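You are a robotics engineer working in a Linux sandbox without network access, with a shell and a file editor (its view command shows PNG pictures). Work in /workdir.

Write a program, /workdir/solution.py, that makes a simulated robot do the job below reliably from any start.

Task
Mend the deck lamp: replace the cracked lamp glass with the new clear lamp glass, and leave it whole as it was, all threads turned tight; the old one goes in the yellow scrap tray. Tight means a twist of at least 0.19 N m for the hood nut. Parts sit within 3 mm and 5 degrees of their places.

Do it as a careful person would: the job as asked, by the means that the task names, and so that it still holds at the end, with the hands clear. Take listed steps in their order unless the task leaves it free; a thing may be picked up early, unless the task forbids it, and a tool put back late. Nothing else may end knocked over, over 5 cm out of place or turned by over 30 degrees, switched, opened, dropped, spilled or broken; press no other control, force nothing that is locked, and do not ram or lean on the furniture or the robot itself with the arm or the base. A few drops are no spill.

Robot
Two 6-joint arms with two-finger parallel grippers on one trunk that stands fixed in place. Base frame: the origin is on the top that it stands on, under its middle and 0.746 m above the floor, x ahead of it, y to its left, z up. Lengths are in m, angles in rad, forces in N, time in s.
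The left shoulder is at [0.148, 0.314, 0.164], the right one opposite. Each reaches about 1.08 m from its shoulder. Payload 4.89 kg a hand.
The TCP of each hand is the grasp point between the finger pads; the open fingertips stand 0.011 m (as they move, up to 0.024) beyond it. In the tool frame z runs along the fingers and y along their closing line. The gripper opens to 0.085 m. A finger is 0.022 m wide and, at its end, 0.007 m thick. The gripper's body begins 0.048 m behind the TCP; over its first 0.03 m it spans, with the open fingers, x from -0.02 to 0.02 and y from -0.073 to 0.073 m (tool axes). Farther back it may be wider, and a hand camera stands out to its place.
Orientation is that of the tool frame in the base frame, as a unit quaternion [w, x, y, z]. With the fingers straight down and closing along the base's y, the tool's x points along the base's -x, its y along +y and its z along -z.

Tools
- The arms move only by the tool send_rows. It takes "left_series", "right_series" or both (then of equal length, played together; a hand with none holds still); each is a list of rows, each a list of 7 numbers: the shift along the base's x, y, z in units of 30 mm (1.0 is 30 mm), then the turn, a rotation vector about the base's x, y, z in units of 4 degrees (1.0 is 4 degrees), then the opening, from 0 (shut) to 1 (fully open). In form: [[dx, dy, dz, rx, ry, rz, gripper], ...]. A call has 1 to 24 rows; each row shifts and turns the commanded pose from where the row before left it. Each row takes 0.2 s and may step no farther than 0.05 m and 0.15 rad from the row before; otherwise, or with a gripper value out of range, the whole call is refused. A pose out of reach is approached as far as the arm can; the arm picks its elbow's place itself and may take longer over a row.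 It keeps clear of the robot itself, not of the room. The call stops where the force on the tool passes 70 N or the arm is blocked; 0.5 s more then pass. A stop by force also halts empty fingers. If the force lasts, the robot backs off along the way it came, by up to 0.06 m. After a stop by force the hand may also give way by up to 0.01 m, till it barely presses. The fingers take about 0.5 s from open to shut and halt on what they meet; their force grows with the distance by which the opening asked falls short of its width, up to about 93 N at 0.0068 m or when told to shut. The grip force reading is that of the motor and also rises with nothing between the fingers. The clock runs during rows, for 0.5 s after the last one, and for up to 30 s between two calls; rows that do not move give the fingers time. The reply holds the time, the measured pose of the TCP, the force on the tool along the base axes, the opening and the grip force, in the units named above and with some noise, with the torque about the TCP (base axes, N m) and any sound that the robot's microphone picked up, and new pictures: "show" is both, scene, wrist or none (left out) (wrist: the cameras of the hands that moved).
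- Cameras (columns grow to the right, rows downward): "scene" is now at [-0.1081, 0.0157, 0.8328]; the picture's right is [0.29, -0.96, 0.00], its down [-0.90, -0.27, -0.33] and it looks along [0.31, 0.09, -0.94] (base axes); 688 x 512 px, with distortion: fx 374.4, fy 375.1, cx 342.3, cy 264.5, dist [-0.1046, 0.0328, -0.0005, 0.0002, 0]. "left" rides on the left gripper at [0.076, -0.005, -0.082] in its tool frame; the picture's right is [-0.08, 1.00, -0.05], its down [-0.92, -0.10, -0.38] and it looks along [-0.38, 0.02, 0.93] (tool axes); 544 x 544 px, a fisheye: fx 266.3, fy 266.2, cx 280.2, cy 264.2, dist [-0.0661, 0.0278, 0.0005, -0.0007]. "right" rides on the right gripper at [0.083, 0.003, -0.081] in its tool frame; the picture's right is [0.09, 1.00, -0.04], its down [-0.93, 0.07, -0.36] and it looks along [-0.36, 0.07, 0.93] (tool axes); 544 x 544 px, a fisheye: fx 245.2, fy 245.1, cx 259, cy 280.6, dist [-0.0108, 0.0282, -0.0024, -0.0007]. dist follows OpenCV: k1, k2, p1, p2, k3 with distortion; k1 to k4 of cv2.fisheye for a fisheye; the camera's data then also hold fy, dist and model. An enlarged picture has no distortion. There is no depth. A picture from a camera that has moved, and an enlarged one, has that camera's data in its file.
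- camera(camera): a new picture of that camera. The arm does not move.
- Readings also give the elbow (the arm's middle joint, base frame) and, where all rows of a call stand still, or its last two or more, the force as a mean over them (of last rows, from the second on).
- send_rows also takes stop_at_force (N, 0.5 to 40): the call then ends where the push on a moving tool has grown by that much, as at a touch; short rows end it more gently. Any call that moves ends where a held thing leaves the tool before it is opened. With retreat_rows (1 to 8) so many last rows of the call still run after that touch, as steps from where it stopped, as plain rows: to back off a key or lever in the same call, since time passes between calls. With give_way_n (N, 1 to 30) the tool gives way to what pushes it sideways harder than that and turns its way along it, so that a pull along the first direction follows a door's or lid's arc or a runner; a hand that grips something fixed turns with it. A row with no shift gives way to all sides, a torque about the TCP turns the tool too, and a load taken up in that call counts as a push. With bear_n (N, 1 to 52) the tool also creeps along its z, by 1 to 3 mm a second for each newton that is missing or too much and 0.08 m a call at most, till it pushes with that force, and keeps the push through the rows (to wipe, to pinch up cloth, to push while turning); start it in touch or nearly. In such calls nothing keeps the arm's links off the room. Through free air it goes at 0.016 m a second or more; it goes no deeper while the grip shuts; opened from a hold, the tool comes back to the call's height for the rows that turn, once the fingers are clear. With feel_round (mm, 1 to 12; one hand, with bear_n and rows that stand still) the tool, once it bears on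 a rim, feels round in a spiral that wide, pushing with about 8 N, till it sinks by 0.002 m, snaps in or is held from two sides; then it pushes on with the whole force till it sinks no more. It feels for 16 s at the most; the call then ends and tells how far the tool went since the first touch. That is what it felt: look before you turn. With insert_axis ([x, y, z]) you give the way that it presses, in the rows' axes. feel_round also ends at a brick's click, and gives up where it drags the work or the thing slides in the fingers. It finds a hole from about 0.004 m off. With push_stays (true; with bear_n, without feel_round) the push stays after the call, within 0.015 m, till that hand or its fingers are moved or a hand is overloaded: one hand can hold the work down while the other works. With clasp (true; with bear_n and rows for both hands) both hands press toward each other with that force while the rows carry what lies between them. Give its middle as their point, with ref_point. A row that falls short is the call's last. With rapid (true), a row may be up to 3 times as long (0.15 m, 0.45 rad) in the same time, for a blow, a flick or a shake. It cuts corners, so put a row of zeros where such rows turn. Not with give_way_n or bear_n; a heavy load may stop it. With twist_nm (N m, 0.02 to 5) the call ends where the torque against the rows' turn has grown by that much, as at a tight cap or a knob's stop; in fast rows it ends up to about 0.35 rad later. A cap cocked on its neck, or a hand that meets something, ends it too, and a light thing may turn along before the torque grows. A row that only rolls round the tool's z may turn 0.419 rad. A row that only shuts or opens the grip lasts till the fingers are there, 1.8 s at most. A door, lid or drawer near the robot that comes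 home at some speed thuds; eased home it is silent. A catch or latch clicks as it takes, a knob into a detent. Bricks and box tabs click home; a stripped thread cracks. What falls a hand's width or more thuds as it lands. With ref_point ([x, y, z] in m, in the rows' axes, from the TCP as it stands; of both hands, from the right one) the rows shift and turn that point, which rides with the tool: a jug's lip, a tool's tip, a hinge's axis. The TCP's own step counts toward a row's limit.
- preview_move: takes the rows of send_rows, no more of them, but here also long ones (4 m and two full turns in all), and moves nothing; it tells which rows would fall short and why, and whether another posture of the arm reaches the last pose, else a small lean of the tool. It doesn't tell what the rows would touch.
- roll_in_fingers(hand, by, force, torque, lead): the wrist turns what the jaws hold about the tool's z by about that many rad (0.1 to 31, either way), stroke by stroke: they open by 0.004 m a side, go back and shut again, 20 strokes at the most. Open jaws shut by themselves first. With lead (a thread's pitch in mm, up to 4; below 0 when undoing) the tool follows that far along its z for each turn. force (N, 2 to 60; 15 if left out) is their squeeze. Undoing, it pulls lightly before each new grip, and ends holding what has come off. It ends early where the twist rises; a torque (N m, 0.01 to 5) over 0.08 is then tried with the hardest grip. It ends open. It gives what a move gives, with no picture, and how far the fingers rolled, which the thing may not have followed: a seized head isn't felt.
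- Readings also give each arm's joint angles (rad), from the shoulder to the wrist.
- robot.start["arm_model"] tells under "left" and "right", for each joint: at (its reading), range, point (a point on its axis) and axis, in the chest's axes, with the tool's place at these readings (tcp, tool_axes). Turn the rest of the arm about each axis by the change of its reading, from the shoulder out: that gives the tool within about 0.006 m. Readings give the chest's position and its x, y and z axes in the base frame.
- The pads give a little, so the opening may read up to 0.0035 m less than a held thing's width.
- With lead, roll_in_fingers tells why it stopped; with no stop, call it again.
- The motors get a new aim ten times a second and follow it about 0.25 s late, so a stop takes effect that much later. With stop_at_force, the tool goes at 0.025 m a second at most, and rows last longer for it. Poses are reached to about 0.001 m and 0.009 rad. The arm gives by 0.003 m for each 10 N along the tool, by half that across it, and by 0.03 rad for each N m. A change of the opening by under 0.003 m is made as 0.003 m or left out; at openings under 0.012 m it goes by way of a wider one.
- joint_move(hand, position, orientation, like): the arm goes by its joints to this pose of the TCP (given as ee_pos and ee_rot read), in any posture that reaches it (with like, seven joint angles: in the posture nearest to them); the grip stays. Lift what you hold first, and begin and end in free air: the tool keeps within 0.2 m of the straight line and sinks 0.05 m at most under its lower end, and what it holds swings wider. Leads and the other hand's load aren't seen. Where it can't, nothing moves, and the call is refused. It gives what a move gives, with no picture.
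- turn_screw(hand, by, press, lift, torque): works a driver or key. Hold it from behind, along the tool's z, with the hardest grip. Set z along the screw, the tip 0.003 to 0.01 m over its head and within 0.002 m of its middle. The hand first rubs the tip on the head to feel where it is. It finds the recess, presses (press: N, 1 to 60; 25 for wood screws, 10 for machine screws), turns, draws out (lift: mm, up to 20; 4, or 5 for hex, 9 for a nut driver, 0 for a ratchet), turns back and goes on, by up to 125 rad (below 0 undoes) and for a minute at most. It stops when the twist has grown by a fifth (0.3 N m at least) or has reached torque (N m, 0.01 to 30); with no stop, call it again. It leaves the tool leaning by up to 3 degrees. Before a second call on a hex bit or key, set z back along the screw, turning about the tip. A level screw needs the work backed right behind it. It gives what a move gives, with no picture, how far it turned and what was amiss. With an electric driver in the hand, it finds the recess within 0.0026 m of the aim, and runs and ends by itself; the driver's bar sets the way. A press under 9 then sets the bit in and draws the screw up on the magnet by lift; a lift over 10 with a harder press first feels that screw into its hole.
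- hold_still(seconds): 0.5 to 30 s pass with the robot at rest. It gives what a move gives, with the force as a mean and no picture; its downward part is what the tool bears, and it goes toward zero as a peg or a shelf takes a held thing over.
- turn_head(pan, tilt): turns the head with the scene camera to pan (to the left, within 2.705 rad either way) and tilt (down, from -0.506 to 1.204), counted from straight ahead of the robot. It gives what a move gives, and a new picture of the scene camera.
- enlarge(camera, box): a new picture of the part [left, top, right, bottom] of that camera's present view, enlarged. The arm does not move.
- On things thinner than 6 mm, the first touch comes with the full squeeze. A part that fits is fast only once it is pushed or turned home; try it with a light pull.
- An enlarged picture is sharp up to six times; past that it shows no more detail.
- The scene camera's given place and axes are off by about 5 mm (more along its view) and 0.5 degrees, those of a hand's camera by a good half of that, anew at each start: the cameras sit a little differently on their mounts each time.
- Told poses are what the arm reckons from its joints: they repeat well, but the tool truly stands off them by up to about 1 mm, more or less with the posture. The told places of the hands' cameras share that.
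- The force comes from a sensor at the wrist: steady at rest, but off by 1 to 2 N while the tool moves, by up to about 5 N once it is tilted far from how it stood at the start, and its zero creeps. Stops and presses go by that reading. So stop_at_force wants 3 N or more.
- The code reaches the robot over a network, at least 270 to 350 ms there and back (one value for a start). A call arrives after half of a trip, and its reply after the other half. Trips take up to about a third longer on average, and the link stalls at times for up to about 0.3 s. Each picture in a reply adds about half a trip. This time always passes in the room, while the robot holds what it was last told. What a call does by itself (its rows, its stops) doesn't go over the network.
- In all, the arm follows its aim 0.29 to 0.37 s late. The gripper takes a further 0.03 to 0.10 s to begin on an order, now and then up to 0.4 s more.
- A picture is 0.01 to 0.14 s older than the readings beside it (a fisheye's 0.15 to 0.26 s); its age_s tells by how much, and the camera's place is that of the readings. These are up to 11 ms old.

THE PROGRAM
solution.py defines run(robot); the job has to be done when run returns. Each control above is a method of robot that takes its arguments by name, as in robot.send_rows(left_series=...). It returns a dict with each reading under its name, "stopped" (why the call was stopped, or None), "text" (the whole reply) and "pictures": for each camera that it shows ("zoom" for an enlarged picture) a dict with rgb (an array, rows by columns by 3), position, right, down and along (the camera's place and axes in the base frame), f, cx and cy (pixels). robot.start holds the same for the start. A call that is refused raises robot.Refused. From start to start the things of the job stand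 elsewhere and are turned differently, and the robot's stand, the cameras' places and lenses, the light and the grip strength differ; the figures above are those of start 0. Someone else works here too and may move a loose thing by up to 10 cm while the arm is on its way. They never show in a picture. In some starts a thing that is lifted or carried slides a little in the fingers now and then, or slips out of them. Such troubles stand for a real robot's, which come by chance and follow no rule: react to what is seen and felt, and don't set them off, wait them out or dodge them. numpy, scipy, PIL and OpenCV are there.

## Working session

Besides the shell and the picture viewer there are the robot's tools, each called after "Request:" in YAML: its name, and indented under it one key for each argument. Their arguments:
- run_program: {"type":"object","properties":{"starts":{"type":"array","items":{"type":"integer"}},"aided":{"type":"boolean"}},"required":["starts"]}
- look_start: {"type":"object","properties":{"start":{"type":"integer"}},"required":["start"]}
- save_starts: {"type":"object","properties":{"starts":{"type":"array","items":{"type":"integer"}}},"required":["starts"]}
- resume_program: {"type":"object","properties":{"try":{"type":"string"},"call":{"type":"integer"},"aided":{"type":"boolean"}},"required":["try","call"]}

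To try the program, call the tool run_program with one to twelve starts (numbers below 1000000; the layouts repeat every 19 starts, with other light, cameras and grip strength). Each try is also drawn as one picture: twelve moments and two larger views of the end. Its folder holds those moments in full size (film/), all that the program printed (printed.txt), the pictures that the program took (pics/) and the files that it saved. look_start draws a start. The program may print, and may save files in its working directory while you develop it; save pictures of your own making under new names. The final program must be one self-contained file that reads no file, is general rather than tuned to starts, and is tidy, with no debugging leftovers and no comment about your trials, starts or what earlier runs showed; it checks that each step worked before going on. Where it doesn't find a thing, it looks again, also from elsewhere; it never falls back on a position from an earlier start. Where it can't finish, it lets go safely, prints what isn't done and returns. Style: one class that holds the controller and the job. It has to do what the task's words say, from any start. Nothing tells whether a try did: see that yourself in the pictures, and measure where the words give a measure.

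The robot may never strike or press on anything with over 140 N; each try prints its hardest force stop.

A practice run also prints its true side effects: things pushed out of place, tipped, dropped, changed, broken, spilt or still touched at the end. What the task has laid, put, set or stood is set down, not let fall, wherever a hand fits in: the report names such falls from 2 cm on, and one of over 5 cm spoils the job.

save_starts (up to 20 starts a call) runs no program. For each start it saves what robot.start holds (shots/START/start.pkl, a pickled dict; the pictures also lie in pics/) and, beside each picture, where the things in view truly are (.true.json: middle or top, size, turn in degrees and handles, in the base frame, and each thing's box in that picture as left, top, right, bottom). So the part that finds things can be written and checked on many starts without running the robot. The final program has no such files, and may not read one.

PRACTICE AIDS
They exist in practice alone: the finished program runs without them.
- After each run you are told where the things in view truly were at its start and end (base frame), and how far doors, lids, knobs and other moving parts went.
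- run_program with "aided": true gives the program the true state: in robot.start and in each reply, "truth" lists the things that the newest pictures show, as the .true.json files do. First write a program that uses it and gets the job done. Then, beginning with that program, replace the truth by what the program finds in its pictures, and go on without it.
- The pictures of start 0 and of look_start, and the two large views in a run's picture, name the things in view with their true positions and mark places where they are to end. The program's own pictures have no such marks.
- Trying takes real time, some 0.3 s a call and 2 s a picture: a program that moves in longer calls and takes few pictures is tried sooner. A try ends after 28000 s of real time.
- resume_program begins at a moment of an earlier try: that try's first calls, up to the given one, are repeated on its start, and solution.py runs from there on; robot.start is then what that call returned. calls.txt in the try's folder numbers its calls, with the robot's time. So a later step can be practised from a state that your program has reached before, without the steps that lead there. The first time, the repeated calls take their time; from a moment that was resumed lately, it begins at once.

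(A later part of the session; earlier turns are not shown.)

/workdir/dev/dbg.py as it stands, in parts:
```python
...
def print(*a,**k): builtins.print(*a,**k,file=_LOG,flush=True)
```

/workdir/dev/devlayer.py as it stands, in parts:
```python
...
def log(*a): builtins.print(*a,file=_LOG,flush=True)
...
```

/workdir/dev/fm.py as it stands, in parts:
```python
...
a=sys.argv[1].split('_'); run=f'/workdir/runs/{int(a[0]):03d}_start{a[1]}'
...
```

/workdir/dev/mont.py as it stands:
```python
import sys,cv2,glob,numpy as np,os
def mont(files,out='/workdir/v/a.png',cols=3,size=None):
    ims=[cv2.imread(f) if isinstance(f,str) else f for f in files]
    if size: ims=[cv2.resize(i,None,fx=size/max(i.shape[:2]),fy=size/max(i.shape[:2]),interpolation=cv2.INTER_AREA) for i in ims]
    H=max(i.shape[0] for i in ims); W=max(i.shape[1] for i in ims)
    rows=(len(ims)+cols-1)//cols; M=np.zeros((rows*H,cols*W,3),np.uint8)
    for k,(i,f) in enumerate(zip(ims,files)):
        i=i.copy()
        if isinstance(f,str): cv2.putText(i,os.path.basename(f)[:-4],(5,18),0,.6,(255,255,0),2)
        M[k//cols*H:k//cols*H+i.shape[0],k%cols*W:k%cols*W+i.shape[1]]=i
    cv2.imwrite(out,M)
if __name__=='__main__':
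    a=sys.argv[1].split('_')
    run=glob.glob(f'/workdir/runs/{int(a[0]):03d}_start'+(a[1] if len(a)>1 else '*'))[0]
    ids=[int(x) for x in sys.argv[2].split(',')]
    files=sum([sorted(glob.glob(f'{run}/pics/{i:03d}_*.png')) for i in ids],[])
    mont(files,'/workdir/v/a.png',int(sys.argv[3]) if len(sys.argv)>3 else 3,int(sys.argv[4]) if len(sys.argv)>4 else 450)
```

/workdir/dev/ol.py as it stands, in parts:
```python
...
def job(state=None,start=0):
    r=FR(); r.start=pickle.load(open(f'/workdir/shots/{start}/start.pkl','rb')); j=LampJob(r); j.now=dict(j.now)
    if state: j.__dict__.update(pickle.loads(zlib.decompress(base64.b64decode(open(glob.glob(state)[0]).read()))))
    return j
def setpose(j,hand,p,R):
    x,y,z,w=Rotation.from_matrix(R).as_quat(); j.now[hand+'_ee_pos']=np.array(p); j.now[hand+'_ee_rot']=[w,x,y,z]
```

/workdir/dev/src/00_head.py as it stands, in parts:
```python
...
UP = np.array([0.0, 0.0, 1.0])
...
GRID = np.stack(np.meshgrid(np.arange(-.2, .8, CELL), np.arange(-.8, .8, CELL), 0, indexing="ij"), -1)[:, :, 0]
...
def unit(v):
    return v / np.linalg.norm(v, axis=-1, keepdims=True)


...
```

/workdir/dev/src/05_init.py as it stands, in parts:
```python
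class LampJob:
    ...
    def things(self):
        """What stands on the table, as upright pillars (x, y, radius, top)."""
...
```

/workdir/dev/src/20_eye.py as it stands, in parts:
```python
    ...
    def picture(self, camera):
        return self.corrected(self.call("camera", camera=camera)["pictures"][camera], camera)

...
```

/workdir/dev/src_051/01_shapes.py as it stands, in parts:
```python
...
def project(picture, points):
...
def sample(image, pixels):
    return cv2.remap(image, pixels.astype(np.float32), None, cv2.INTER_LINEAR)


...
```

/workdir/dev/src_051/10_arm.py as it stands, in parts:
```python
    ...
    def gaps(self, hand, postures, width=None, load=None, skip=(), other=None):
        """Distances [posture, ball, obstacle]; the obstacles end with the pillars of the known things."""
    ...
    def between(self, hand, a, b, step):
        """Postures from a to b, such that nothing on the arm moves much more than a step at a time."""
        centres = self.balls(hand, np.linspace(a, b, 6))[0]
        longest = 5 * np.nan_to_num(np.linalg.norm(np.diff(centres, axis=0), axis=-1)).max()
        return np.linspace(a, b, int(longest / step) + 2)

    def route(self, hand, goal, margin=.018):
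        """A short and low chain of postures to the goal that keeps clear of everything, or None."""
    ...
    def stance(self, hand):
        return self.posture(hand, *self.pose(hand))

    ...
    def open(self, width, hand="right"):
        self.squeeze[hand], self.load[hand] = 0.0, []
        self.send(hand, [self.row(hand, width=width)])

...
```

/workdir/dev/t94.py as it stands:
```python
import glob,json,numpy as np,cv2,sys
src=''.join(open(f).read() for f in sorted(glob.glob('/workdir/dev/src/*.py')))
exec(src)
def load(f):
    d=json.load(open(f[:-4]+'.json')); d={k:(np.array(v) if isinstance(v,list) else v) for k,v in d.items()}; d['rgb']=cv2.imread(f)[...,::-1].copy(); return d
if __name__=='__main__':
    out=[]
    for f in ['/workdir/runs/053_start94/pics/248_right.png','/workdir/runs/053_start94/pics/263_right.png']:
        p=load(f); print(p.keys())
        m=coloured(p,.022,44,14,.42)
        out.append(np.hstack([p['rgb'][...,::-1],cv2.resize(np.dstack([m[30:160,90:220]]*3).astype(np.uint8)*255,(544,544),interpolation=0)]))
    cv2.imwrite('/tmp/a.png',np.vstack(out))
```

View /tmp/a.png

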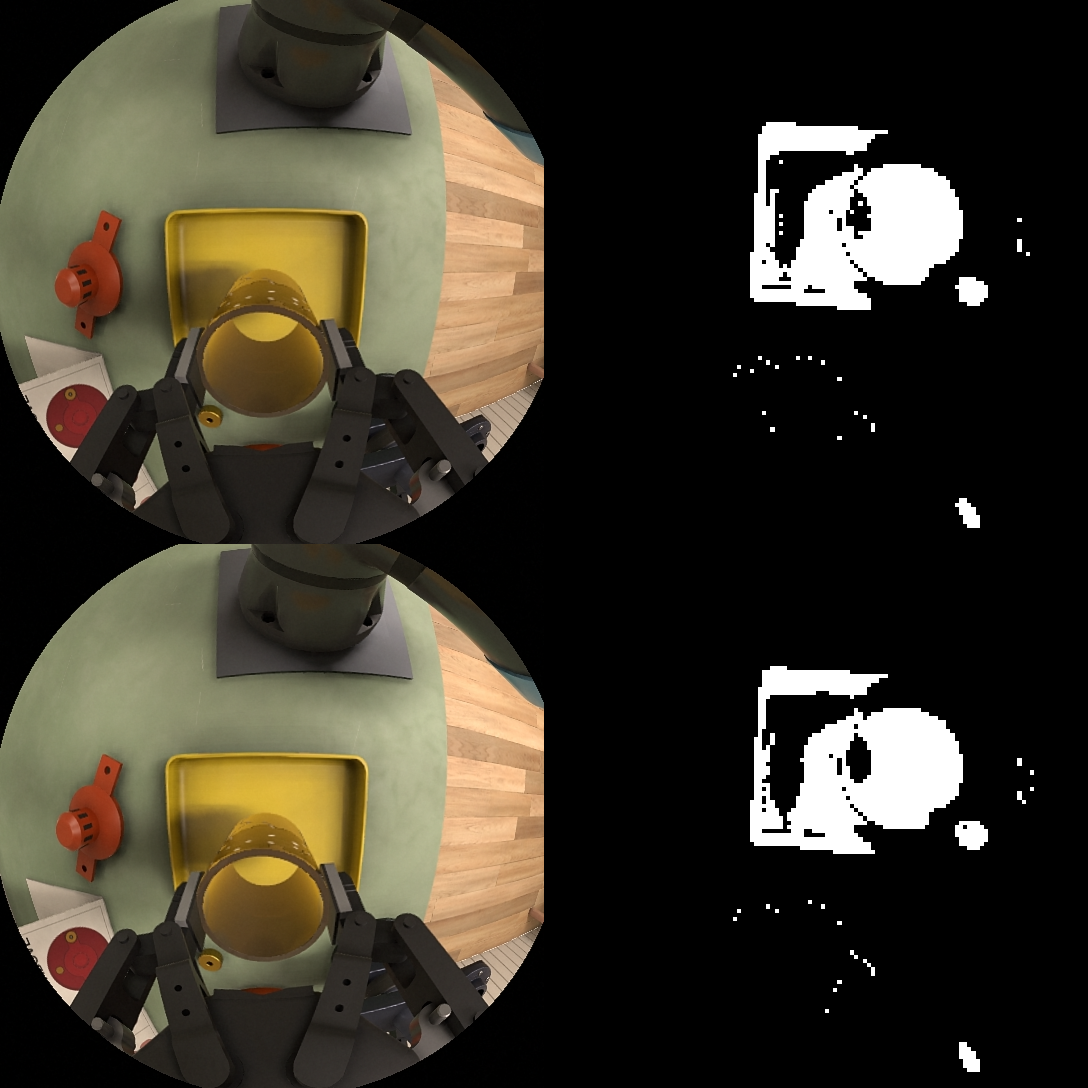

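```bash
cd /workdir/dev; cat > t94b.py <<'EOF'
exec(open('t94.py').read().split("if __name__")[0])
import re
def hsv(picture,z):
    points = GRID + z * UP
    pixels = project(picture, points)
    pixels[unit(points - picture["position"]) @ picture["along"] < .55] = -9
    rgb = sample(cv2.GaussianBlur(picture["rgb"].astype(np.float32), (0, 0), .8), pixels)
    lit = rgb[(rgb.min(-1) > 35) & (np.linalg.norm(GRID - [.25, 0, 0], axis=-1) < .45)]
    greenness = lit[:, 1] / lit[:, [0, 2]].max(1)
    top = np.median(lit[greenness >= np.percentile(greenness, 70)], axis=0)
    return np.moveaxis(cv2.cvtColor(rgb / top * np.float32([.4, .49, .38]), cv2.COLOR_RGB2HSV), -1, 0)
for d in sorted(glob.glob('/workdir/runs/0[3-5]*_start*')):
    try: L=open(d+'/log.txt').read()
    except: continue
    m=re.findall(r'TRAY True \(\(([-\d.]+), ([-\d.]+)\)',L)
    fs=sorted(glob.glob(d+'/pics/*_right.png'))[1:2]
    if len(m)<2 or not fs: continue
    c=np.array([float(v)/1000 for v in m[1]]); o=d[-12:]
    for f in fs+sorted(glob.glob(d+'/pics/*_scene.png'))[-1:]:
        h,s,v=hsv(load(f),.022); k=(np.linalg.norm(GRID[...,:2]-c,axis=-1)<.07)&(s>.3)&(h<90)&(v>.1)
        o+=f'  h{np.percentile(h[k],[3,50,97]).round()} s{np.percentile(s[k],[3,50]).round(2)}'
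    print(o)
EOF
python3 t94b.py
```

```text
/030_start19  h[35. 40. 43.] s[0.47 0.6 ]  h[34. 37. 39.] s[0.56 0.67]
/030_start21  h[46. 52. 56.] s[0.42 0.6 ]  h[48. 51. 54.] s[0.54 0.67]
/030_start22  h[47. 52. 54.] s[0.55 0.76]  h[48. 50. 61.] s[0.4  0.68]
/030_start24  h[41. 47. 49.] s[0.42 0.6 ]  h[41. 45. 47.] s[0.57 0.75]
/030_start25  h[49. 53. 56.] s[0.38 0.61]  h[47. 50. 53.] s[0.5  0.67]
/030_start27  h[40. 48. 50.] s[0.49 0.62]  h[47. 52. 62.] s[0.41 0.67]
/030_start29  h[48. 54. 55.] s[0.46 0.75]  h[47. 49. 52.] s[0.55 0.69]
/030_start31  h[40. 46. 49.] s[0.43 0.64]  h[34. 40. 43.] s[0.57 0.74]
/030_start34  h[38. 43. 49.] s[0.52 0.71]  h[39. 43. 48.] s[0.51 0.65]
s/030_start7  h[42. 50. 52.] s[0.43 0.6 ]  h[45. 49. 55.] s[0.43 0.59]
/033_start19  h[34. 40. 43.] s[0.47 0.6 ]  h[34. 38. 39.] s[0.56 0.67]
/033_start20  h[40. 50. 54.] s[0.45 0.73]  h[41. 50. 52.] s[0.59 0.76]
/033_start21  h[46. 52. 56.] s[0.42 0.6 ]  h[48. 51. 54.] s[0.54 0.67]
/033_start22  h[46. 52. 54.] s[0.55 0.76]  h[48. 51. 62.] s[0.39 0.68]
/033_start23  h[37. 48. 52.] s[0.38 0.65]  h[43. 50. 53.] s[0.58 0.76]
/033_start24  h[40. 47. 48.] s[0.42 0.6 ]  h[41. 45. 48.] s[0.58 0.75]
/033_start29  h[48. 53. 54.] s[0.46 0.76]  h[47. 49. 52.] s[0.55 0.69]
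/033_start30  h[40. 46. 48.] s[0.49 0.65]  h[38. 40. 52.] s[0.38 0.63]
/033_start31  h[40. 46. 49.] s[0.44 0.65]  h[34. 40. 43.] s[0.57 0.74]
/033_start32  h[40. 53. 57.] s[0.46 0.61]  h[39. 48. 52.] s[0.51 0.68]
/033_start33  h[37. 49. 52.] s[0.42 0.72]  h[43. 50. 54.] s[0.51 0.67]
/033_start35  h[33. 42. 45.] s[0.43 0.58]  h[43. 47. 49.] s[0.46 0.57]
/037_start36  h[33. 48. 51.] s[0.35 0.65]  h[47. 50. 51.] s[0.76 0.82]
/037_start37  h[42. 50. 52.] s[0.41 0.57]  h[45. 49. 52.] s[0.54 0.71]
/037_start39  h[42. 49. 52.] s[0.4  0.61]  h[44. 48. 50.] s[0.52 0.72]
/037_start40  h[37. 42. 47.] s[0.47 0.56]  h[33. 38. 45.] s[0.55 0.67]
/037_start41  h[42. 51. 53.] s[0.47 0.67]  h[46. 49. 58.] s[0.42 0.82]
/037_start42  h[37. 42. 50.] s[0.41 0.65]  h[28. 36. 44.] s[0.5 0.7]
/037_start43  h[47. 52. 54.] s[0.5  0.69]  h[43. 47. 50.] s[0.56 0.73]
/037_start44  h[41. 48. 51.] s[0.35 0.52]  h[41. 45. 46.] s[0.56 0.61]
/037_start45  h[42. 52. 56.] s[0.42 0.55]  h[46. 52. 61.] s[0.38 0.56]
/037_start46  h[40. 44. 51.] s[0.45 0.57]  h[41. 46. 52.] s[0.43 0.67]
/037_start48  h[40. 52. 55.] s[0.51 0.74]  h[45. 53. 56.] s[0.61 0.76]
/039_start63  h[36. 42. 45.] s[0.34 0.56]  h[35. 40. 42.] s[0.5  0.68]
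/040_start51  h[39. 46. 49.] s[0.43 0.68]  h[41. 45. 49.] s[0.56 0.74]Traceback (most recent call last):
  File "/workdir/dev/t94b.py", line 21, in <module>
    o+=f'  h{np.percentile(h[k],[3,50,97]).round()} s{np.percentile(s[k],[3,50]).round(2)}'
             ~~~~~~~~~~~~~^^^^^^^^^^^^^^^^
    return _quantile_unchecked(
        a, q, axis, out, overwrite_input, method, keepdims, weights)
    return _ureduce(a,
                    func=_quantile_ureduce_func,
    ...<5 lines>...
                    overwrite_input=overwrite_input,
                    method=method)
    r = func(a, **kwargs)
    result = _quantile(arr,
                       quantiles=q,
    ...<2 lines>...
                       out=out,
                       weights=wgt)
    slices_having_nans = np.isnan(arr[-1, ...])
                                  ~~~^^^^^^^^^
IndexError: index -1 is out of bounds for axis 0 with size 0
```

```bash
cd /workdir/dev; cat st.py; cat t_route.py | head -30; cat fm.py; cat ol.py; cd ../runs/053_start93; python3 -c "
import cv2,numpy as np
im=[cv2.resize(cv2.imread(f'f{n:04d}.jpg'),(500,500)) for n in (393,405,407,418)]
cv2.imwrite('/tmp/a.png',np.vstack([np.hstack(im[:2]),np.hstack(im[2:])]))"; grep -n "FIND NUT" log.txt | sed -n '1,200p' | awk '{print}' | grep -E " (8|9|7)\.[0-9]\] a" | head -8 | cut -c1-170; grep TRUEMOVED log.txt
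```

```text
import sys,glob,json,pickle,numpy as np
sys.path.insert(0,'/workdir/dev')
exec(''.join(open(f).read() for f in sorted(glob.glob('/workdir/dev/src/*.py'))))
class Rb: pass
def load(s):
    rb=Rb(); rb.start=pickle.load(open(f'/workdir/shots/{s}/start.pkl','rb')); T=[]
    for f in glob.glob(f'/workdir/shots/{s}/pics/*.true.json'):
        d=json.load(open(f)); T+=d if isinstance(d,list) else d.get('things',d)
    j=LampJob(rb); nuts=sorted({tuple(t['centre']) for t in T if t['name']=='hood nut'},key=lambda c:c[1])
    if len(nuts)==2:
        nuts=np.array(nuts); j.size=np.linalg.norm(nuts[1]-nuts[0])/.125; j.table=nuts[0,2]-.1505*j.size
        j.posts=nuts+[0,0,.0065*j.size]
    g=[t for t in T if t['name'].startswith('clear')]
    if g: j.loose['clear glass']=np.array([*g[0]['centre'][:2],j.table+.086*j.size,0,0,0,j.size])
    return j
if __name__=='__main__':
  for s in sorted((int(d.split('/')[-1]) for d in glob.glob('/workdir/shots/*')),key=lambda s:(s%19,s)):
    j=load(s)
    if j.posts is None: print(s%19,s,'no nuts',j.now['left_joint angles']); continue
    g=j.gaps('left',j.stance('left')[None])[0]
    print(s%19,s,j.now['left_joint angles'][:5],j.now['left_ee_pos'],j.posts[1].round(3),'gap',round(g[3:16,8:].min()*1000,1), 'R',j.now['right_joint angles'][:2])
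import json,pickle,base,time
exec(open('src/00_head.py').read()+open('src/10_arm.py').read()+open('x_base.py').read())
np.set_printoptions(precision=4,suppress=True,linewidth=170)
def layout(k):
    T={}
    for c in ('scene','left','right'):
        for t in json.load(open(f'../shots/{k}/pics/000_{c}.true.json'))['things']:
            T[(t['name'],tuple(t.get('centre',t.get('top'))))]=t
    return base.things(T.values()), pickle.load(open(f'../shots/{k}/start.pkl','rb'))
T,s=layout(12)
class R: start=s
J=LampJob(R); J.model(T)
def put(h,p,Rm): J.now[h+'_ee_pos']=list(p); J.now[h+'_ee_rot']=base.R2q(Rm)
put('left',*J.links('left',np.array([-2.3,.15,.67,0,np.pi/2,0]))[:2])
put('right',[.1384,.0963,.1781],down(91*DEG)); J.width['right']=.0245; J.load['right']=[(0,0,.015,.018)]
goal=J.posture('right',np.array([.3,-.3,.045]),down(np.pi/2)); print(goal)
D=J.gaps('right',np.array([J.stance('right'),goal]))
for d in D: print(d.min(),np.unravel_index(d.argmin(),d.shape))
t=time.time(); print(J.route('right',goal),time.time()-t)
J.things.pop('nut0'); J.things['post0']=[(*J.nuts[0][:2],.016,J.nuts[0][2])]
for sp in ([.3,-.3,.045],[.3,-.3,.040],[.3,-.3,.03]):
  goal=J.posture('right',np.array(sp),down(np.pi/2)); print(goal,J.table)
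  D=J.gaps('right',np.array([J.stance('right'),goal]))
  for d in D: print(d.min(),np.unravel_index(d.argmin(),d.shape))
  t=time.time(); print(J.route('right',goal),time.time()-t)
import sys,glob
from mont import mont
a=sys.argv[1].split('_'); run=f'/workdir/runs/{int(a[0]):03d}_start{a[1]}'
mont([f'{run}/f{int(i):04d}.jpg' for i in sys.argv[2].split(',')],'/workdir/v/a.png',int(sys.argv[3]) if len(sys.argv)>3 else 3,int(sys.argv[4]) if len(sys.argv)>4 else 450)
"""offline helper: load a state dump + poses"""
import pickle,base64,zlib,glob,numpy as np,sys
src=''.join(open(f).read() for f in sorted(glob.glob('/workdir/dev/src/*.py')))
exec(src)
np.set_printoptions(precision=4, suppress=True, linewidth=170)
class FR: pass
def job(state=None,start=0):
    r=FR(); r.start=pickle.load(open(f'/workdir/shots/{start}/start.pkl','rb')); j=LampJob(r); j.now=dict(j.now)
    if state: j.__dict__.update(pickle.loads(zlib.decompress(base64.b64decode(open(glob.glob(state)[0]).read()))))
    return j
def setpose(j,hand,p,R):
    x,y,z,w=Rotation.from_matrix(R).as_quat(); j.now[hand+'_ee_pos']=np.array(p); j.now[hand+'_ee_rot']=[w,x,y,z]
331:289   FIND NUT r ok 0.79 [216.3 -16.4 8.8] a[-90.2 0.0 0.0] s0.994 d[-0.0 -0.3 0.5] err[0.3 0.6 0.8] y-39 t0
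335:292   FIND NUT r ok 0.86 [216.2 -15.8 8.3] a[-90.2 0.0 0.0] s0.994 d[-0.2 0.6 -0.5] err[0.2 1.2 0.3] y-39 t0
345:302   FIND NUT s NONE 0.31 [272.1 -46.9 8.3] a[-94.1 0.0 0.0] s0.994 d[118.6 -106.1 0.0] err[-7.9 1.1 0.3] y109 t0
346:303   FIND NUT s ok 0.79 [278.6 -47.9 8.3] a[-94.1 0.0 0.0] s0.994 d[6.5 -1.0 0.0] err[-1.4 0.1 0.3] y109 t0
351:307   FIND NUT r ok 0.87 [279.8 -48.5 8.1] a[-94.1 0.0 0.0] s0.994 d[1.3 -0.5 -0.2] err[-0.2 -0.5 0.1] y109 t0
355:310   FIND NUT r ok 0.83 [279.7 -48.0 8.5] a[-94.1 0.0 0.0] s0.994 d[-0.1 0.5 0.3] err[-0.3 0.0 0.5] y109 t0
456:393   FIND NUT s NONE 0.35 [182.8 -88.5 8.3] a[-90.0 0.0 0.0] s0.994 d[-96.8 -40.5 0.0] err[-3.2 1.5 -15.7] y-18 t90
457:394   FIND NUT s NONE 0.33 [182.9 -88.2 8.3] a[-90.0 0.0 0.0] s0.994 d[0.1 0.3 0.0] err[-3.1 1.8 -15.7] y-18 t90
  TRUEMOVED lamp hood [ 0.329 -0.192  0.026] [ 0.297 -0.177  0.026]
```

View /tmp/a.png

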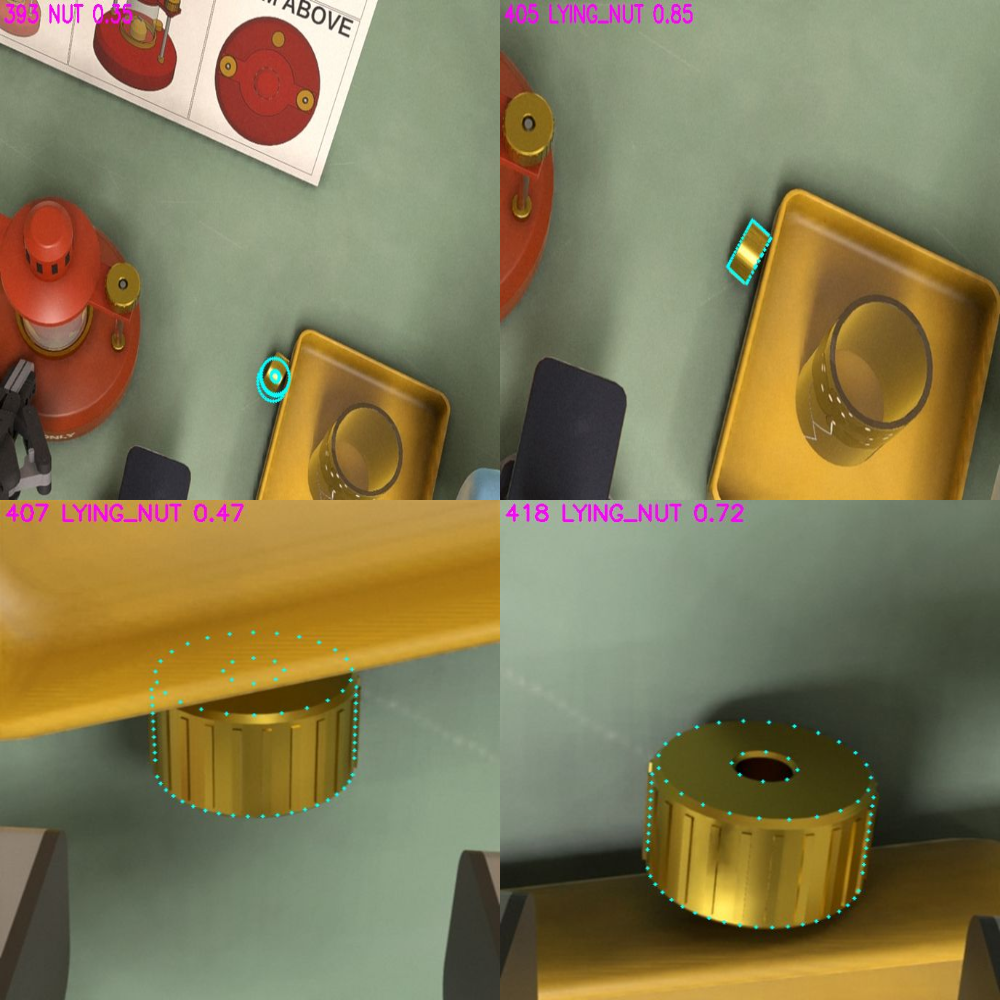

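```bash
cd /workdir/runs/053_start93; grep -E "lay_down.release" log.txt | cut -c1-150; awk '/^=== 11/,/^32[0-9] /' log.txt | cut -c1-200 | head -40;  python3 -c "
import cv2,numpy as np
im=[cv2.resize(cv2.imread(f'f{n:04d}.jpg'),(600,600)) for n in (302,303)]
cv2.imwrite('/tmp/a.png',np.hstack(im))"
```

```text
119 [250] lay_down.release.open r p[216.2 -16.7 22.3] y89.8 [ 0.2 -0.1] F[-0.2  0.   0.9] T-0.02 w37.9 g0 
120 [251] lay_down.release.line.shift r p[216.3 -16.9 50.7] y89.8 [ 0.2 -0. ] F[-1.1  0.3 -0.3] T-0.01 w37.9 g0 
186 [406] lay_down.release.open r p[279.8 -48.7 21.6] y90.0 [-0.1  0.1] F[0.6 0.3 1.1] T-0.01 w37.9 g0 
187 [407] lay_down.release.line.shift r p[279.8 -48.8 50.3] y90.0 [0.  0.2] F[ 0.  -0.1  0.6] T-0.02 w37.9 g0 
202 [436] lay_down.release.open r p[329.5 -193.2 54.1] y120.5 [0.  0.5] F[ 0.8 -0.4  0.7] T0.01 w48.7 g0 
203 [438] lay_down.release.line.shift r p[329.6 -193.3 101.1] y120.5 [0.2 0.6] F[ 0.2 -0.6  0.2] T-0.02 w48.7 g0 
219 [467] lay_down.release.open r p[135.5 -163.7 75.8] y89.8 [  0.7 -14.5] F[-0.5 -0.2  0.6] T0.01 w70.3 g0 
220 [469] lay_down.release.line.shift r p[135.2 -163.6 124.9] y89.8 [  0.9 -14.5] F[-0.7 -0.6 -0.9] T0.02 w70.3 g0 
=== 11 screw on the right nut
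281 [583] hold_lamp.hold_lamp.open l p[-186.2 345.0 690.8] y-131.7  F[ 0.   0.1 -0.2] T-0.01 w0.0 g24 
282 [589] hold_lamp.hold_lamp.travel l p[-69.6 162.5 438.6] y-42.5  F[ 1.2  0.4 -0.5] T-0.02 w0.0 g24 
283 [594] hold_lamp.hold_lamp.travel l p[89.2 134.7 71.9] y13.2  F[1.  0.5 0.2] T-0.14 w0.0 g24 
284 [595] hold_lamp.hold_lamp.shift l p[88.9 134.4 72.1] y13.2  F[ 1.1  0.6 -0. ] T-0.16 w0.0 g25 
285 [598] hold_lamp.hold_lamp.shift l p[89.0 134.1 62.3] y13.2  F[ 1.4  0.1 -0.3] T-0.1 w0.0 g24 stopped in row 8 (left hand): the force on the tool changed by as much
286 [600] hold_lamp.hold_lamp.shift l p[88.6 134.2 62.1] y13.8  F[-0.8  4.7 26.4] T-0.13 w0.0 g24 
  HOLD [-1.709  0.171  0.025 -0.066  2.557  1.735]
287 [602] surround.open r p[158.6 121.2 228.3] y176.0 [ 0.3 -0.4] F[ 0.7  0.2 -0.2] T-0.03 w41.5 g0 
288 [606] surround.travel r p[215.9 -17.2 50.8] y89.8 [-0.2  0.2] F[ 0.2 -0.7  0.7] T-0.01 w41.5 g0 
289   FIND NUT r ok 0.79 [216.3 -16.4 8.8] a[-90.2 0.0 0.0] s0.994 d[-0.0 -0.3 0.5] err[0.3 0.6 0.8] y-39 t0
290 [607] surround.travel r p[215.9 -16.8 43.2] y89.8 [-0.1  0.1] F[-0.6  0.2  0.9] T0.0 w41.5 g0 
      L [-2.1  4.7 29.1]
291 [609] surround.line.shift r p[216.8 -16.6 21.2] y89.8 [-0.1  0.1] F[-0.3 -0.3  0.7] T-0.02 w41.5 g0 
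292   FIND NUT r ok 0.86 [216.2 -15.8 8.3] a[-90.2 0.0 0.0] s0.994 d[-0.2 0.6 -0.5] err[0.2 1.2 0.3] y-39 t0
293 [611] lift r p[216.8 -16.7 21.3] y89.8 [-0.1  0.1] F[-0.2 -0.3  0.6] T-0.02 w27.6 g19 
294 [613] lift.shift r p[216.5 -16.8 29.5] y89.8 [-0.1  0.1] F[-0.3 -0.3 -0.6] T-0.02 w27.6 g18 
295 [614] lift.shift r p[216.2 -16.7 41.9] y89.8 [-0.1  0.1] F[ 0.6  0.2 -1.4] T-0.03 w27.6 g18 
296 [617] put_on.put_on.carry.travel r p[154.1 58.3 215.6] y85.9 [-0.2  0.1] F[ 0.2 -1.3 -0.2] T-0.03 w22.8 g0 stopped in row 10 (right hand): the held thing left the tool; the comm
297 [618] release.open r p[154.2 58.3 215.6] y85.9 [-0.2  0.2] F[ 0.3 -1.3 -0.2] T-0.02 w37.7 g0 
298 [620] release.line.shift r p[154.0 57.9 244.9] y85.9 [-0.2  0.2] F[ 0.3 -0.4  0.3] T-0.03 w37.7 g0 
299 [621] recover.travel r p[153.6 58.9 217.0] y85.9 [0.  0.2] F[0.1 0.1 0.8] T-0.02 w37.7 g0 
300   FIND NUT r NONE 0.17 [152.3 54.6 147.4] a[-4.0 0.0 0.0] s0.994 d[-1.1 -4.7 -8.0] err[-33.7 144.6 123.4] y-18 t90
301 [626] search.scans.rest.travel r p[359.9 -286.4 541.5] y-0.0 [0.1 0. ] F[-0.2  0.4 -0.3] T-0.02 w37.7 g0 
302   FIND NUT s NONE 0.31 [272.1 -46.9 8.3] a[-94.1 0.0 0.0] s0.994 d[118.6 -106.1 0.0] err[-7.9 1.1 0.3] y109 t0
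303   FIND NUT s ok 0.79 [278.6 -47.9 8.3] a[-94.1 0.0 0.0] s0.994 d[6.5 -1.0 0.0] err[-1.4 0.1 0.3] y109 t0
304 [629] surround.open r p[360.0 -286.2 541.2] y-0.0 [ 0.  -0.1] F[-0.4  0.4 -0.2] T-0.02 w41.5 g0 
  GRIP right nut room -5 lean 0.00
305 [635] surround.travel r p[338.4 -151.5 260.6] y103.1 [-0.1 -0.3] F[ 0.  -0.2  1. ] T-0.02 w41.5 g0 
306 [639] surround.travel r p[278.2 -47.8 49.9] y-179.9 [-0.2  0.1] F[ 0.7 -0.1  0.6] T-0.01 w41.5 g0 
307   FIND NUT r ok 0.87 [279.8 -48.5 8.1] a[-94.1 0.0 0.0] s0.994 d[1.3 -0.5 -0.2] err[-0.2 -0.5 0.1] y109 t0
  GRIP right nut room -5 lean 0.00
308 [643] surround.travel r p[279.2 -47.9 42.1] y105.4 [ 0. -0.] F[ 0.6  0.6 -0.2] T-0.02 w41.5 g0 
309 [645] surround.line.shift r p[279.7 -48.5 20.5] y105.3 [ 0. -0.] F[ 1.  -0.5  0.6] T-0.01 w41.5 g0 
310   FIND NUT r ok 0.83 [279.7 -48.0 8.5] a[-94.1 0.0 0.0] s0.994 d[-0.1 0.5 0.3] err[-0.3 0.0 0.5] y109 t0
311 [647] lift r p[279.6 -48.6 20.6] y105.3 [ 0. -0.] F[ 1.2 -0.2  0.7] T-0.01 w27.6 g19 
312 [648] lift.shift r p[279.6 -48.8 28.7] y105.4 [ 0. -0.] F[ 0.2 -1.  -1.4] T-0.02 w27.6 g18 
313 [650] lift.shift r p[279.2 -48.8 41.1] y105.4 [ 0. -0.] F[ 0.6  0.1 -1. ] T-0.03 w27.6 g18 
314 [653] put_on.put_on.carry.travel r p[152.1 58.5 215.0] y86.3 [ 0.1 -0.2] F[ 0.6 -0.3 -0.6] T-0.01 w27.6 g19 
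315   FIND NUT r ok 0.80 [152.4 58.8 202.4] a[-93.7 0.6 -0.1] s0.994 d[-0.0 -0.2 -0.4] err[-0.6 0.8 0.4] y90 t0
```

View /tmp/a.png

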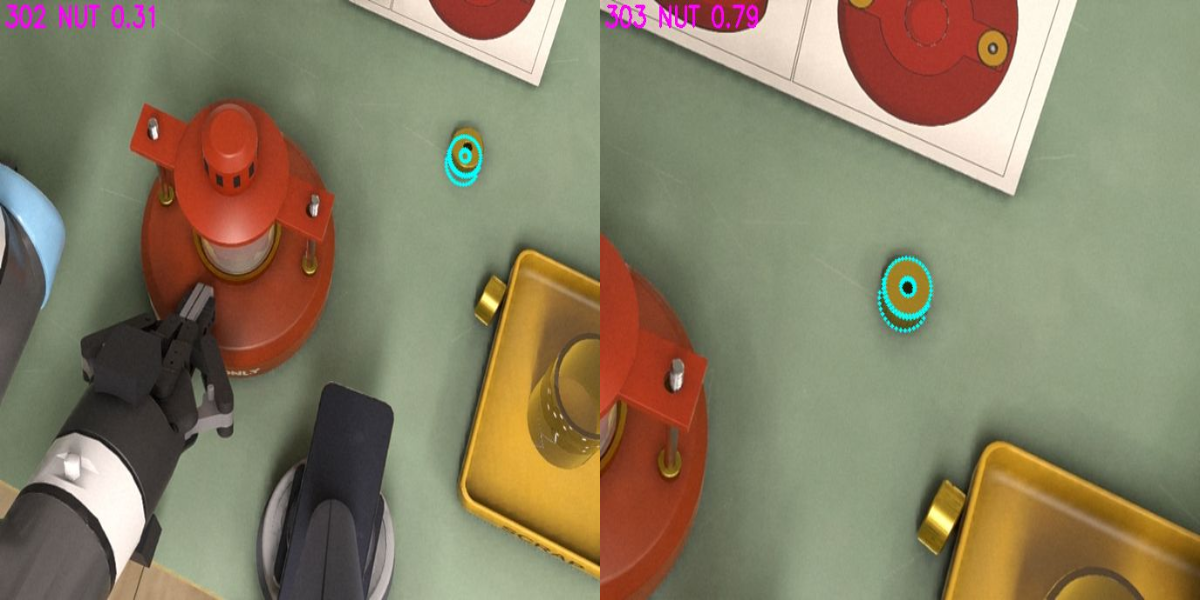

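```bash
cd /workdir/dev; cat xdrop.py; for b in 030 033 037 039 044 047 051 053; do n=$(ls -d ../runs/${b}_start* | wc -l); echo "batch $b n=$n"; grep -H "held thing left" ../runs/${b}_start*/log.txt | sed -E 's/.*runs\/([^/]*)\/log.txt:/\1 /' | cut -c1-120; done; ls -d ../runs/04[0-3]* ../runs/04[568]*
```

```text
DROP={'nut':.6,'hood':.7,'glass':.5}; DONE=set(); RNG=None
def _send(self,hand,rows,**o):
    global RNG
    if RNG is None: RNG=np.random.default_rng(int(abs(self.lenses['scene']['f'])*1000))
    f=sys._getframe(1)
    if self.held and f.f_code.co_name=='travel' and f.f_back.f_code.co_name=='carry':
        key=(self.held[0],f.f_back.f_back.f_code.co_name)
        if key not in DONE:
            DONE.add(key)
            if RNG.uniform()<DROP[key[0].split()[-1]] and len(rows)>3:
                k=int(RNG.integers(3,min(len(rows),9)+1)); rows=[list(r) for r in rows[:k]]
                for r in rows[-2:]: r[6]=min(1,(self.width['right']+.008)/.085)
                log('  INJECT',key,k); LampJob.send(self,hand,rows,**o); self.aim[hand]=self.pose(hand); return 'left the tool'
    return LampJob.send(self,hand,rows,**o)
Dev.send=_send
batch 030 n=10
030_start22 81 [179] unscrew.turn r p[136.2 -5.7 167.8] y136.8 [ 0.1 -0.1] F[-0.9  0.1  1.3] T0.04 w26.9 g19 stopped in 
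030_start22 88 [203] unscrew.turn r p[136.4 -6.3 170.1] y137.4 [-0.1 -0.1] F[-0.5  0.2  0.6] T0.01 w26.9 g18 stopped in 
030_start22 116 [252] unscrew.turn r p[138.2 113.9 164.0] y136.8 [ 0.3 -0.1] F[0.  0.1 1. ] T0.04 w26.9 g15 stopped in r
030_start22 147 [344] unscrew.turn r p[138.0 115.6 169.9] y137.2 [-0.2  0.2] F[-0.2 -0.1  0.2] T0.01 w26.9 g18 stopped i
030_start22 280 [604] screw_down.screw_down.turn r p[138.3 -5.7 169.0] y42.8 [-0.1  0.1] F[-0.5 -0.2  0.1] T0.01 w26.2 g
030_start22 285 [620] screw_down.screw_down.turn r p[138.2 -5.7 167.2] y42.7 [0. 0.] F[-0.7  0.3 -0.3] T0.02 w25.6 g9 st
030_start22 289 [631] screw_down.screw_down.turn r p[137.2 -6.7 166.8] y42.6 [0.1 0. ] F[ 0.3 -0.7 -0.4] T0.06 w25.0 g3 
030_start22 310 [694] screw_down.screw_down.turn r p[136.8 -7.9 164.0] y75.6 [-0.2  0. ] F[ 0.   0.8 -0.2] T0.19 w25.9 g
030_start25 375 [828] screw_down.screw_down.turn r p[134.9 74.1 169.8] y42.8 [ 0.3 -0.2] F[ 0.7 -0.5  0.3] T0.03 w27.2 g
030_start29 104 [251] lay_down.carry.travel r p[230.8 -117.9 161.6] y70.4 [0.  0.2] F[-0.7  0.8  0.2] T-0.01 w19.6 g0 st
030_start31 59 [123] unscrew.turn r p[139.0 95.4 147.8] y130.2 [0.2 0.3] F[0.1 0.2 0.7] T0.01 w24.3 g22 stopped in row 1
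030_start31 68 [149] unscrew.turn r p[139.7 95.2 149.2] y139.1 [ 0.1 -0.1] F[ 0.2 -0.1  0.9] T-0.04 w22.8 g8 stopped in 
030_start31 92 [223] unscrew.turn r p[139.6 94.6 152.6] y140.1 [ 0.1 -0. ] F[0.2 0.3 0.6] T-0.02 w23.6 g27 stopped in ro
030_start31 138 [310] unscrew.turn r p[137.6 203.7 147.6] y136.7 [-0.  -0.1] F[0.4 0.2 1. ] T0.0 w22.8 g9 stopped in row
batch 033 n=12
033_start32 233 [541] put_on.put_on.carry.travel r p[266.6 -139.1 185.3] y133.8 [ 0.2 -0.1] F[ 1.   0.2 -1.1] T0.0 w33.7
033_start32 351 [800] put_on.put_on.carry.travel r p[266.9 29.7 86.8] y98.1 [0.3 0. ] F[ 0.2 -0.2 -1.1] T0.01 w21.1 g0 s
batch 037 n=12
037_start48 294 [662] put_on.put_on.carry.travel r p[247.2 -64.8 116.8] y90.3 [ 0.3 -0.2] F[-0.5  0.1 -0.6] T-0.03 w18.9
batch 039 n=12
039_start63 299 [572] lay_down.carry.travel._send r p[220.8 174.8 240.9] y82.1 [-0.5  0. ] F[ 0.  -0.1  0.5] T0.01 w22.7
039_start63 347 [660] lay_down.carry.travel._send r p[325.4 -120.5 142.3] y155.8 [-0.1  0.1] F[ 1.2 -0.2  0.6] T0.0 w34.
batch 044 n=11
044_start68 395 [908] lift.shift r p[295.7 -240.4 39.1] y89.7 [0.1 0.1] F[ 0.  -0.3  0. ] T-0.04 w21.6 g0 stopped in row
044_start73 284 [649] put_on.put_on.carry.travel r p[210.0 256.6 119.6] y104.8 [0.1 0.1] F[-0.3 -0.6  0.3] T0.02 w50.4 g
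044_start73 367 [820] lift.shift r p[200.0 33.5 30.2] y90.0 [0.2 0.1] F[-0.5 -0.6  0.6] T-0.01 w20.9 g0 stopped in row 3
batch 047 n=7
047_start123 316 [705] put_on.put_on.carry.travel r p[283.0 -29.6 126.7] y154.2 [-0.1 -0.1] F[0.8 0.2 0.2] T0.0 w30.4 g0
batch 051 n=12
051_start87 119 [264] lay_down.carry.travel r p[216.0 -112.0 163.3] y90.2 [ 0.2 -0.3] F[-1.2  0.1  0.5] T0.03 w21.6 g0 s
051_start87 406 [887] put_on.put_on.carry.travel r p[246.9 -234.4 73.7] y87.9 [0.1 0.1] F[ 0.1  0.  -0.4] T0.0 w21.6 g0 
batch 053 n=12
053_start100 249 [546] put_on.put_on.carry.travel r p[311.5 -352.1 146.8] y149.9 [ 0.2 -0.1] F[-0.4  0.2 -0.6] T-0.02 w3
053_start79 227 [472] put_on.put_on.carry.travel r p[87.4 164.7 181.5] y133.8 [-0.  -0.1] F[-0.1  0.   0.6] T0.02 w53.6 
053_start93 254 [534] put_on.put_on.carry.travel r p[215.8 -140.7 174.8] y155.6 [ 0.1 -0.6] F[ 0.1 -0.5  0.6] T-0.02 w33
053_start93 296 [617] put_on.put_on.carry.travel r p[154.1 58.3 215.6] y85.9 [-0.2  0.1] F[ 0.2 -1.3 -0.2] T-0.03 w22.8 
../runs/040_start49
../runs/040_start50
../runs/040_start51
../runs/040_start52
../runs/040_start55
../runs/040_start56
../runs/040_start57
../runs/040_start58
../runs/040_start59
../runs/040_start63
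../runs/041_start55
../runs/042_start57
../runs/043_start57
../runs/046_start66
```

```bash
cd /workdir/dev; cat > t79.py <<'EOF'
exec(open('ol.py').read())
j=job('../runs/053_start79/state_0299_fail.b64')
setpose(j,'right',*j.aim['right']); setpose(j,'left',*j.aim['left'])
print(j.stance('right'),j.stance('left'))
goal=np.array([-0.6866,0.2461,0.0695,1.2453,0.7132,0.2499])
ends=np.array([j.stance('right'),goal]); at=j.gaps('right',ends); need=np.minimum(at.min(0),.008)-.003
print({k:len(v) for k,v in j.things().items()})
for e in ends:
  for rise in (0,.01,.02,.04,.07,.1,.14,.19,.25):
    g=j.gaps('right',(e+[0,0,rise,0,0,0])[None])[0]; d=g-need; i=np.unravel_index(d.argmin(),d.shape); print(rise,d.min().round(4),i,g[i].round(4))
EOF
python3 t79.py
```

```text
[ 1.3481  0.4421  0.138   0.      1.5708 -2.4723] [-2.3     0.12    0.7693  0.      1.5708 -0.    ]
{'mast': 1, 'tank': 1, 'fittings': 2, 'posts': 2, 'right nut': 1, 'left nut': 1, 'hood': 4, 'cracked glass': 1, 'tray': 24}
0 0.003 (np.int64(53), np.int64(9)) 0.004
0.01 0.0084 (np.int64(53), np.int64(9)) 0.0093
0.02 0.0126 (np.int64(55), np.int64(9)) 0.0176
0.04 0.0182 (np.int64(33), np.int64(2)) 0.0232
0.07 0.0236 (np.int64(33), np.int64(2)) 0.0286
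0.1 0.029 (np.int64(33), np.int64(2)) 0.034
0.14 0.037 (np.int64(33), np.int64(2)) 0.042
0.19 0.0461 (np.int64(33), np.int64(2)) 0.0511
0.25 0.0579 (np.int64(33), np.int64(2)) 0.0629
0 0.0161 (np.int64(57), np.int64(7)) 0.0211
0.01 0.0261 (np.int64(57), np.int64(7)) 0.0311
0.02 0.0285 (np.int64(6), np.int64(20)) 0.0335
0.04 0.0285 (np.int64(6), np.int64(20)) 0.0335
0.07 0.0285 (np.int64(6), np.int64(20)) 0.0335
0.1 0.0285 (np.int64(6), np.int64(20)) 0.0335
0.14 0.0285 (np.int64(6), np.int64(20)) 0.0335
0.19 0.0285 (np.int64(6), np.int64(20)) 0.0335
0.25 0.0285 (np.int64(6), np.int64(20)) 0.0335
```

```bash
cd /workdir/dev; cat >> t79.py <<'EOF'
import time
for ra,rb in ((.25,.25),(.19,.25),(.14,.25),(.1,.19)):
    P=j.between('right',ends[0]+[0,0,ra,0,0,0],ends[1]+[0,0,rb,0,0,0],.018); d=j.gaps('right',P)-need; i=np.unravel_index(d.argmin(),d.shape); print(ra,rb,d.min().round(4),i,len(P))
t=time.time(); print(j.route('right',goal),time.time()-t)
EOF
python3 t79.py | tail -8
```

```text
0.14 0.0285 (np.int64(6), np.int64(20)) 0.0335
0.19 0.0285 (np.int64(6), np.int64(20)) 0.0335
0.25 0.0285 (np.int64(6), np.int64(20)) 0.0335
0.25 0.25 -0.0013 (np.int64(48), np.int64(6), np.int64(20)) 69
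0.19 0.25 -0.0013 (np.int64(48), np.int64(6), np.int64(20)) 68
0.14 0.25 -0.0013 (np.int64(48), np.int64(6), np.int64(20)) 68
0.1 0.19 -0.0189 (np.int64(6), np.int64(55), np.int64(13)) 68
None 7.756679534912109
```

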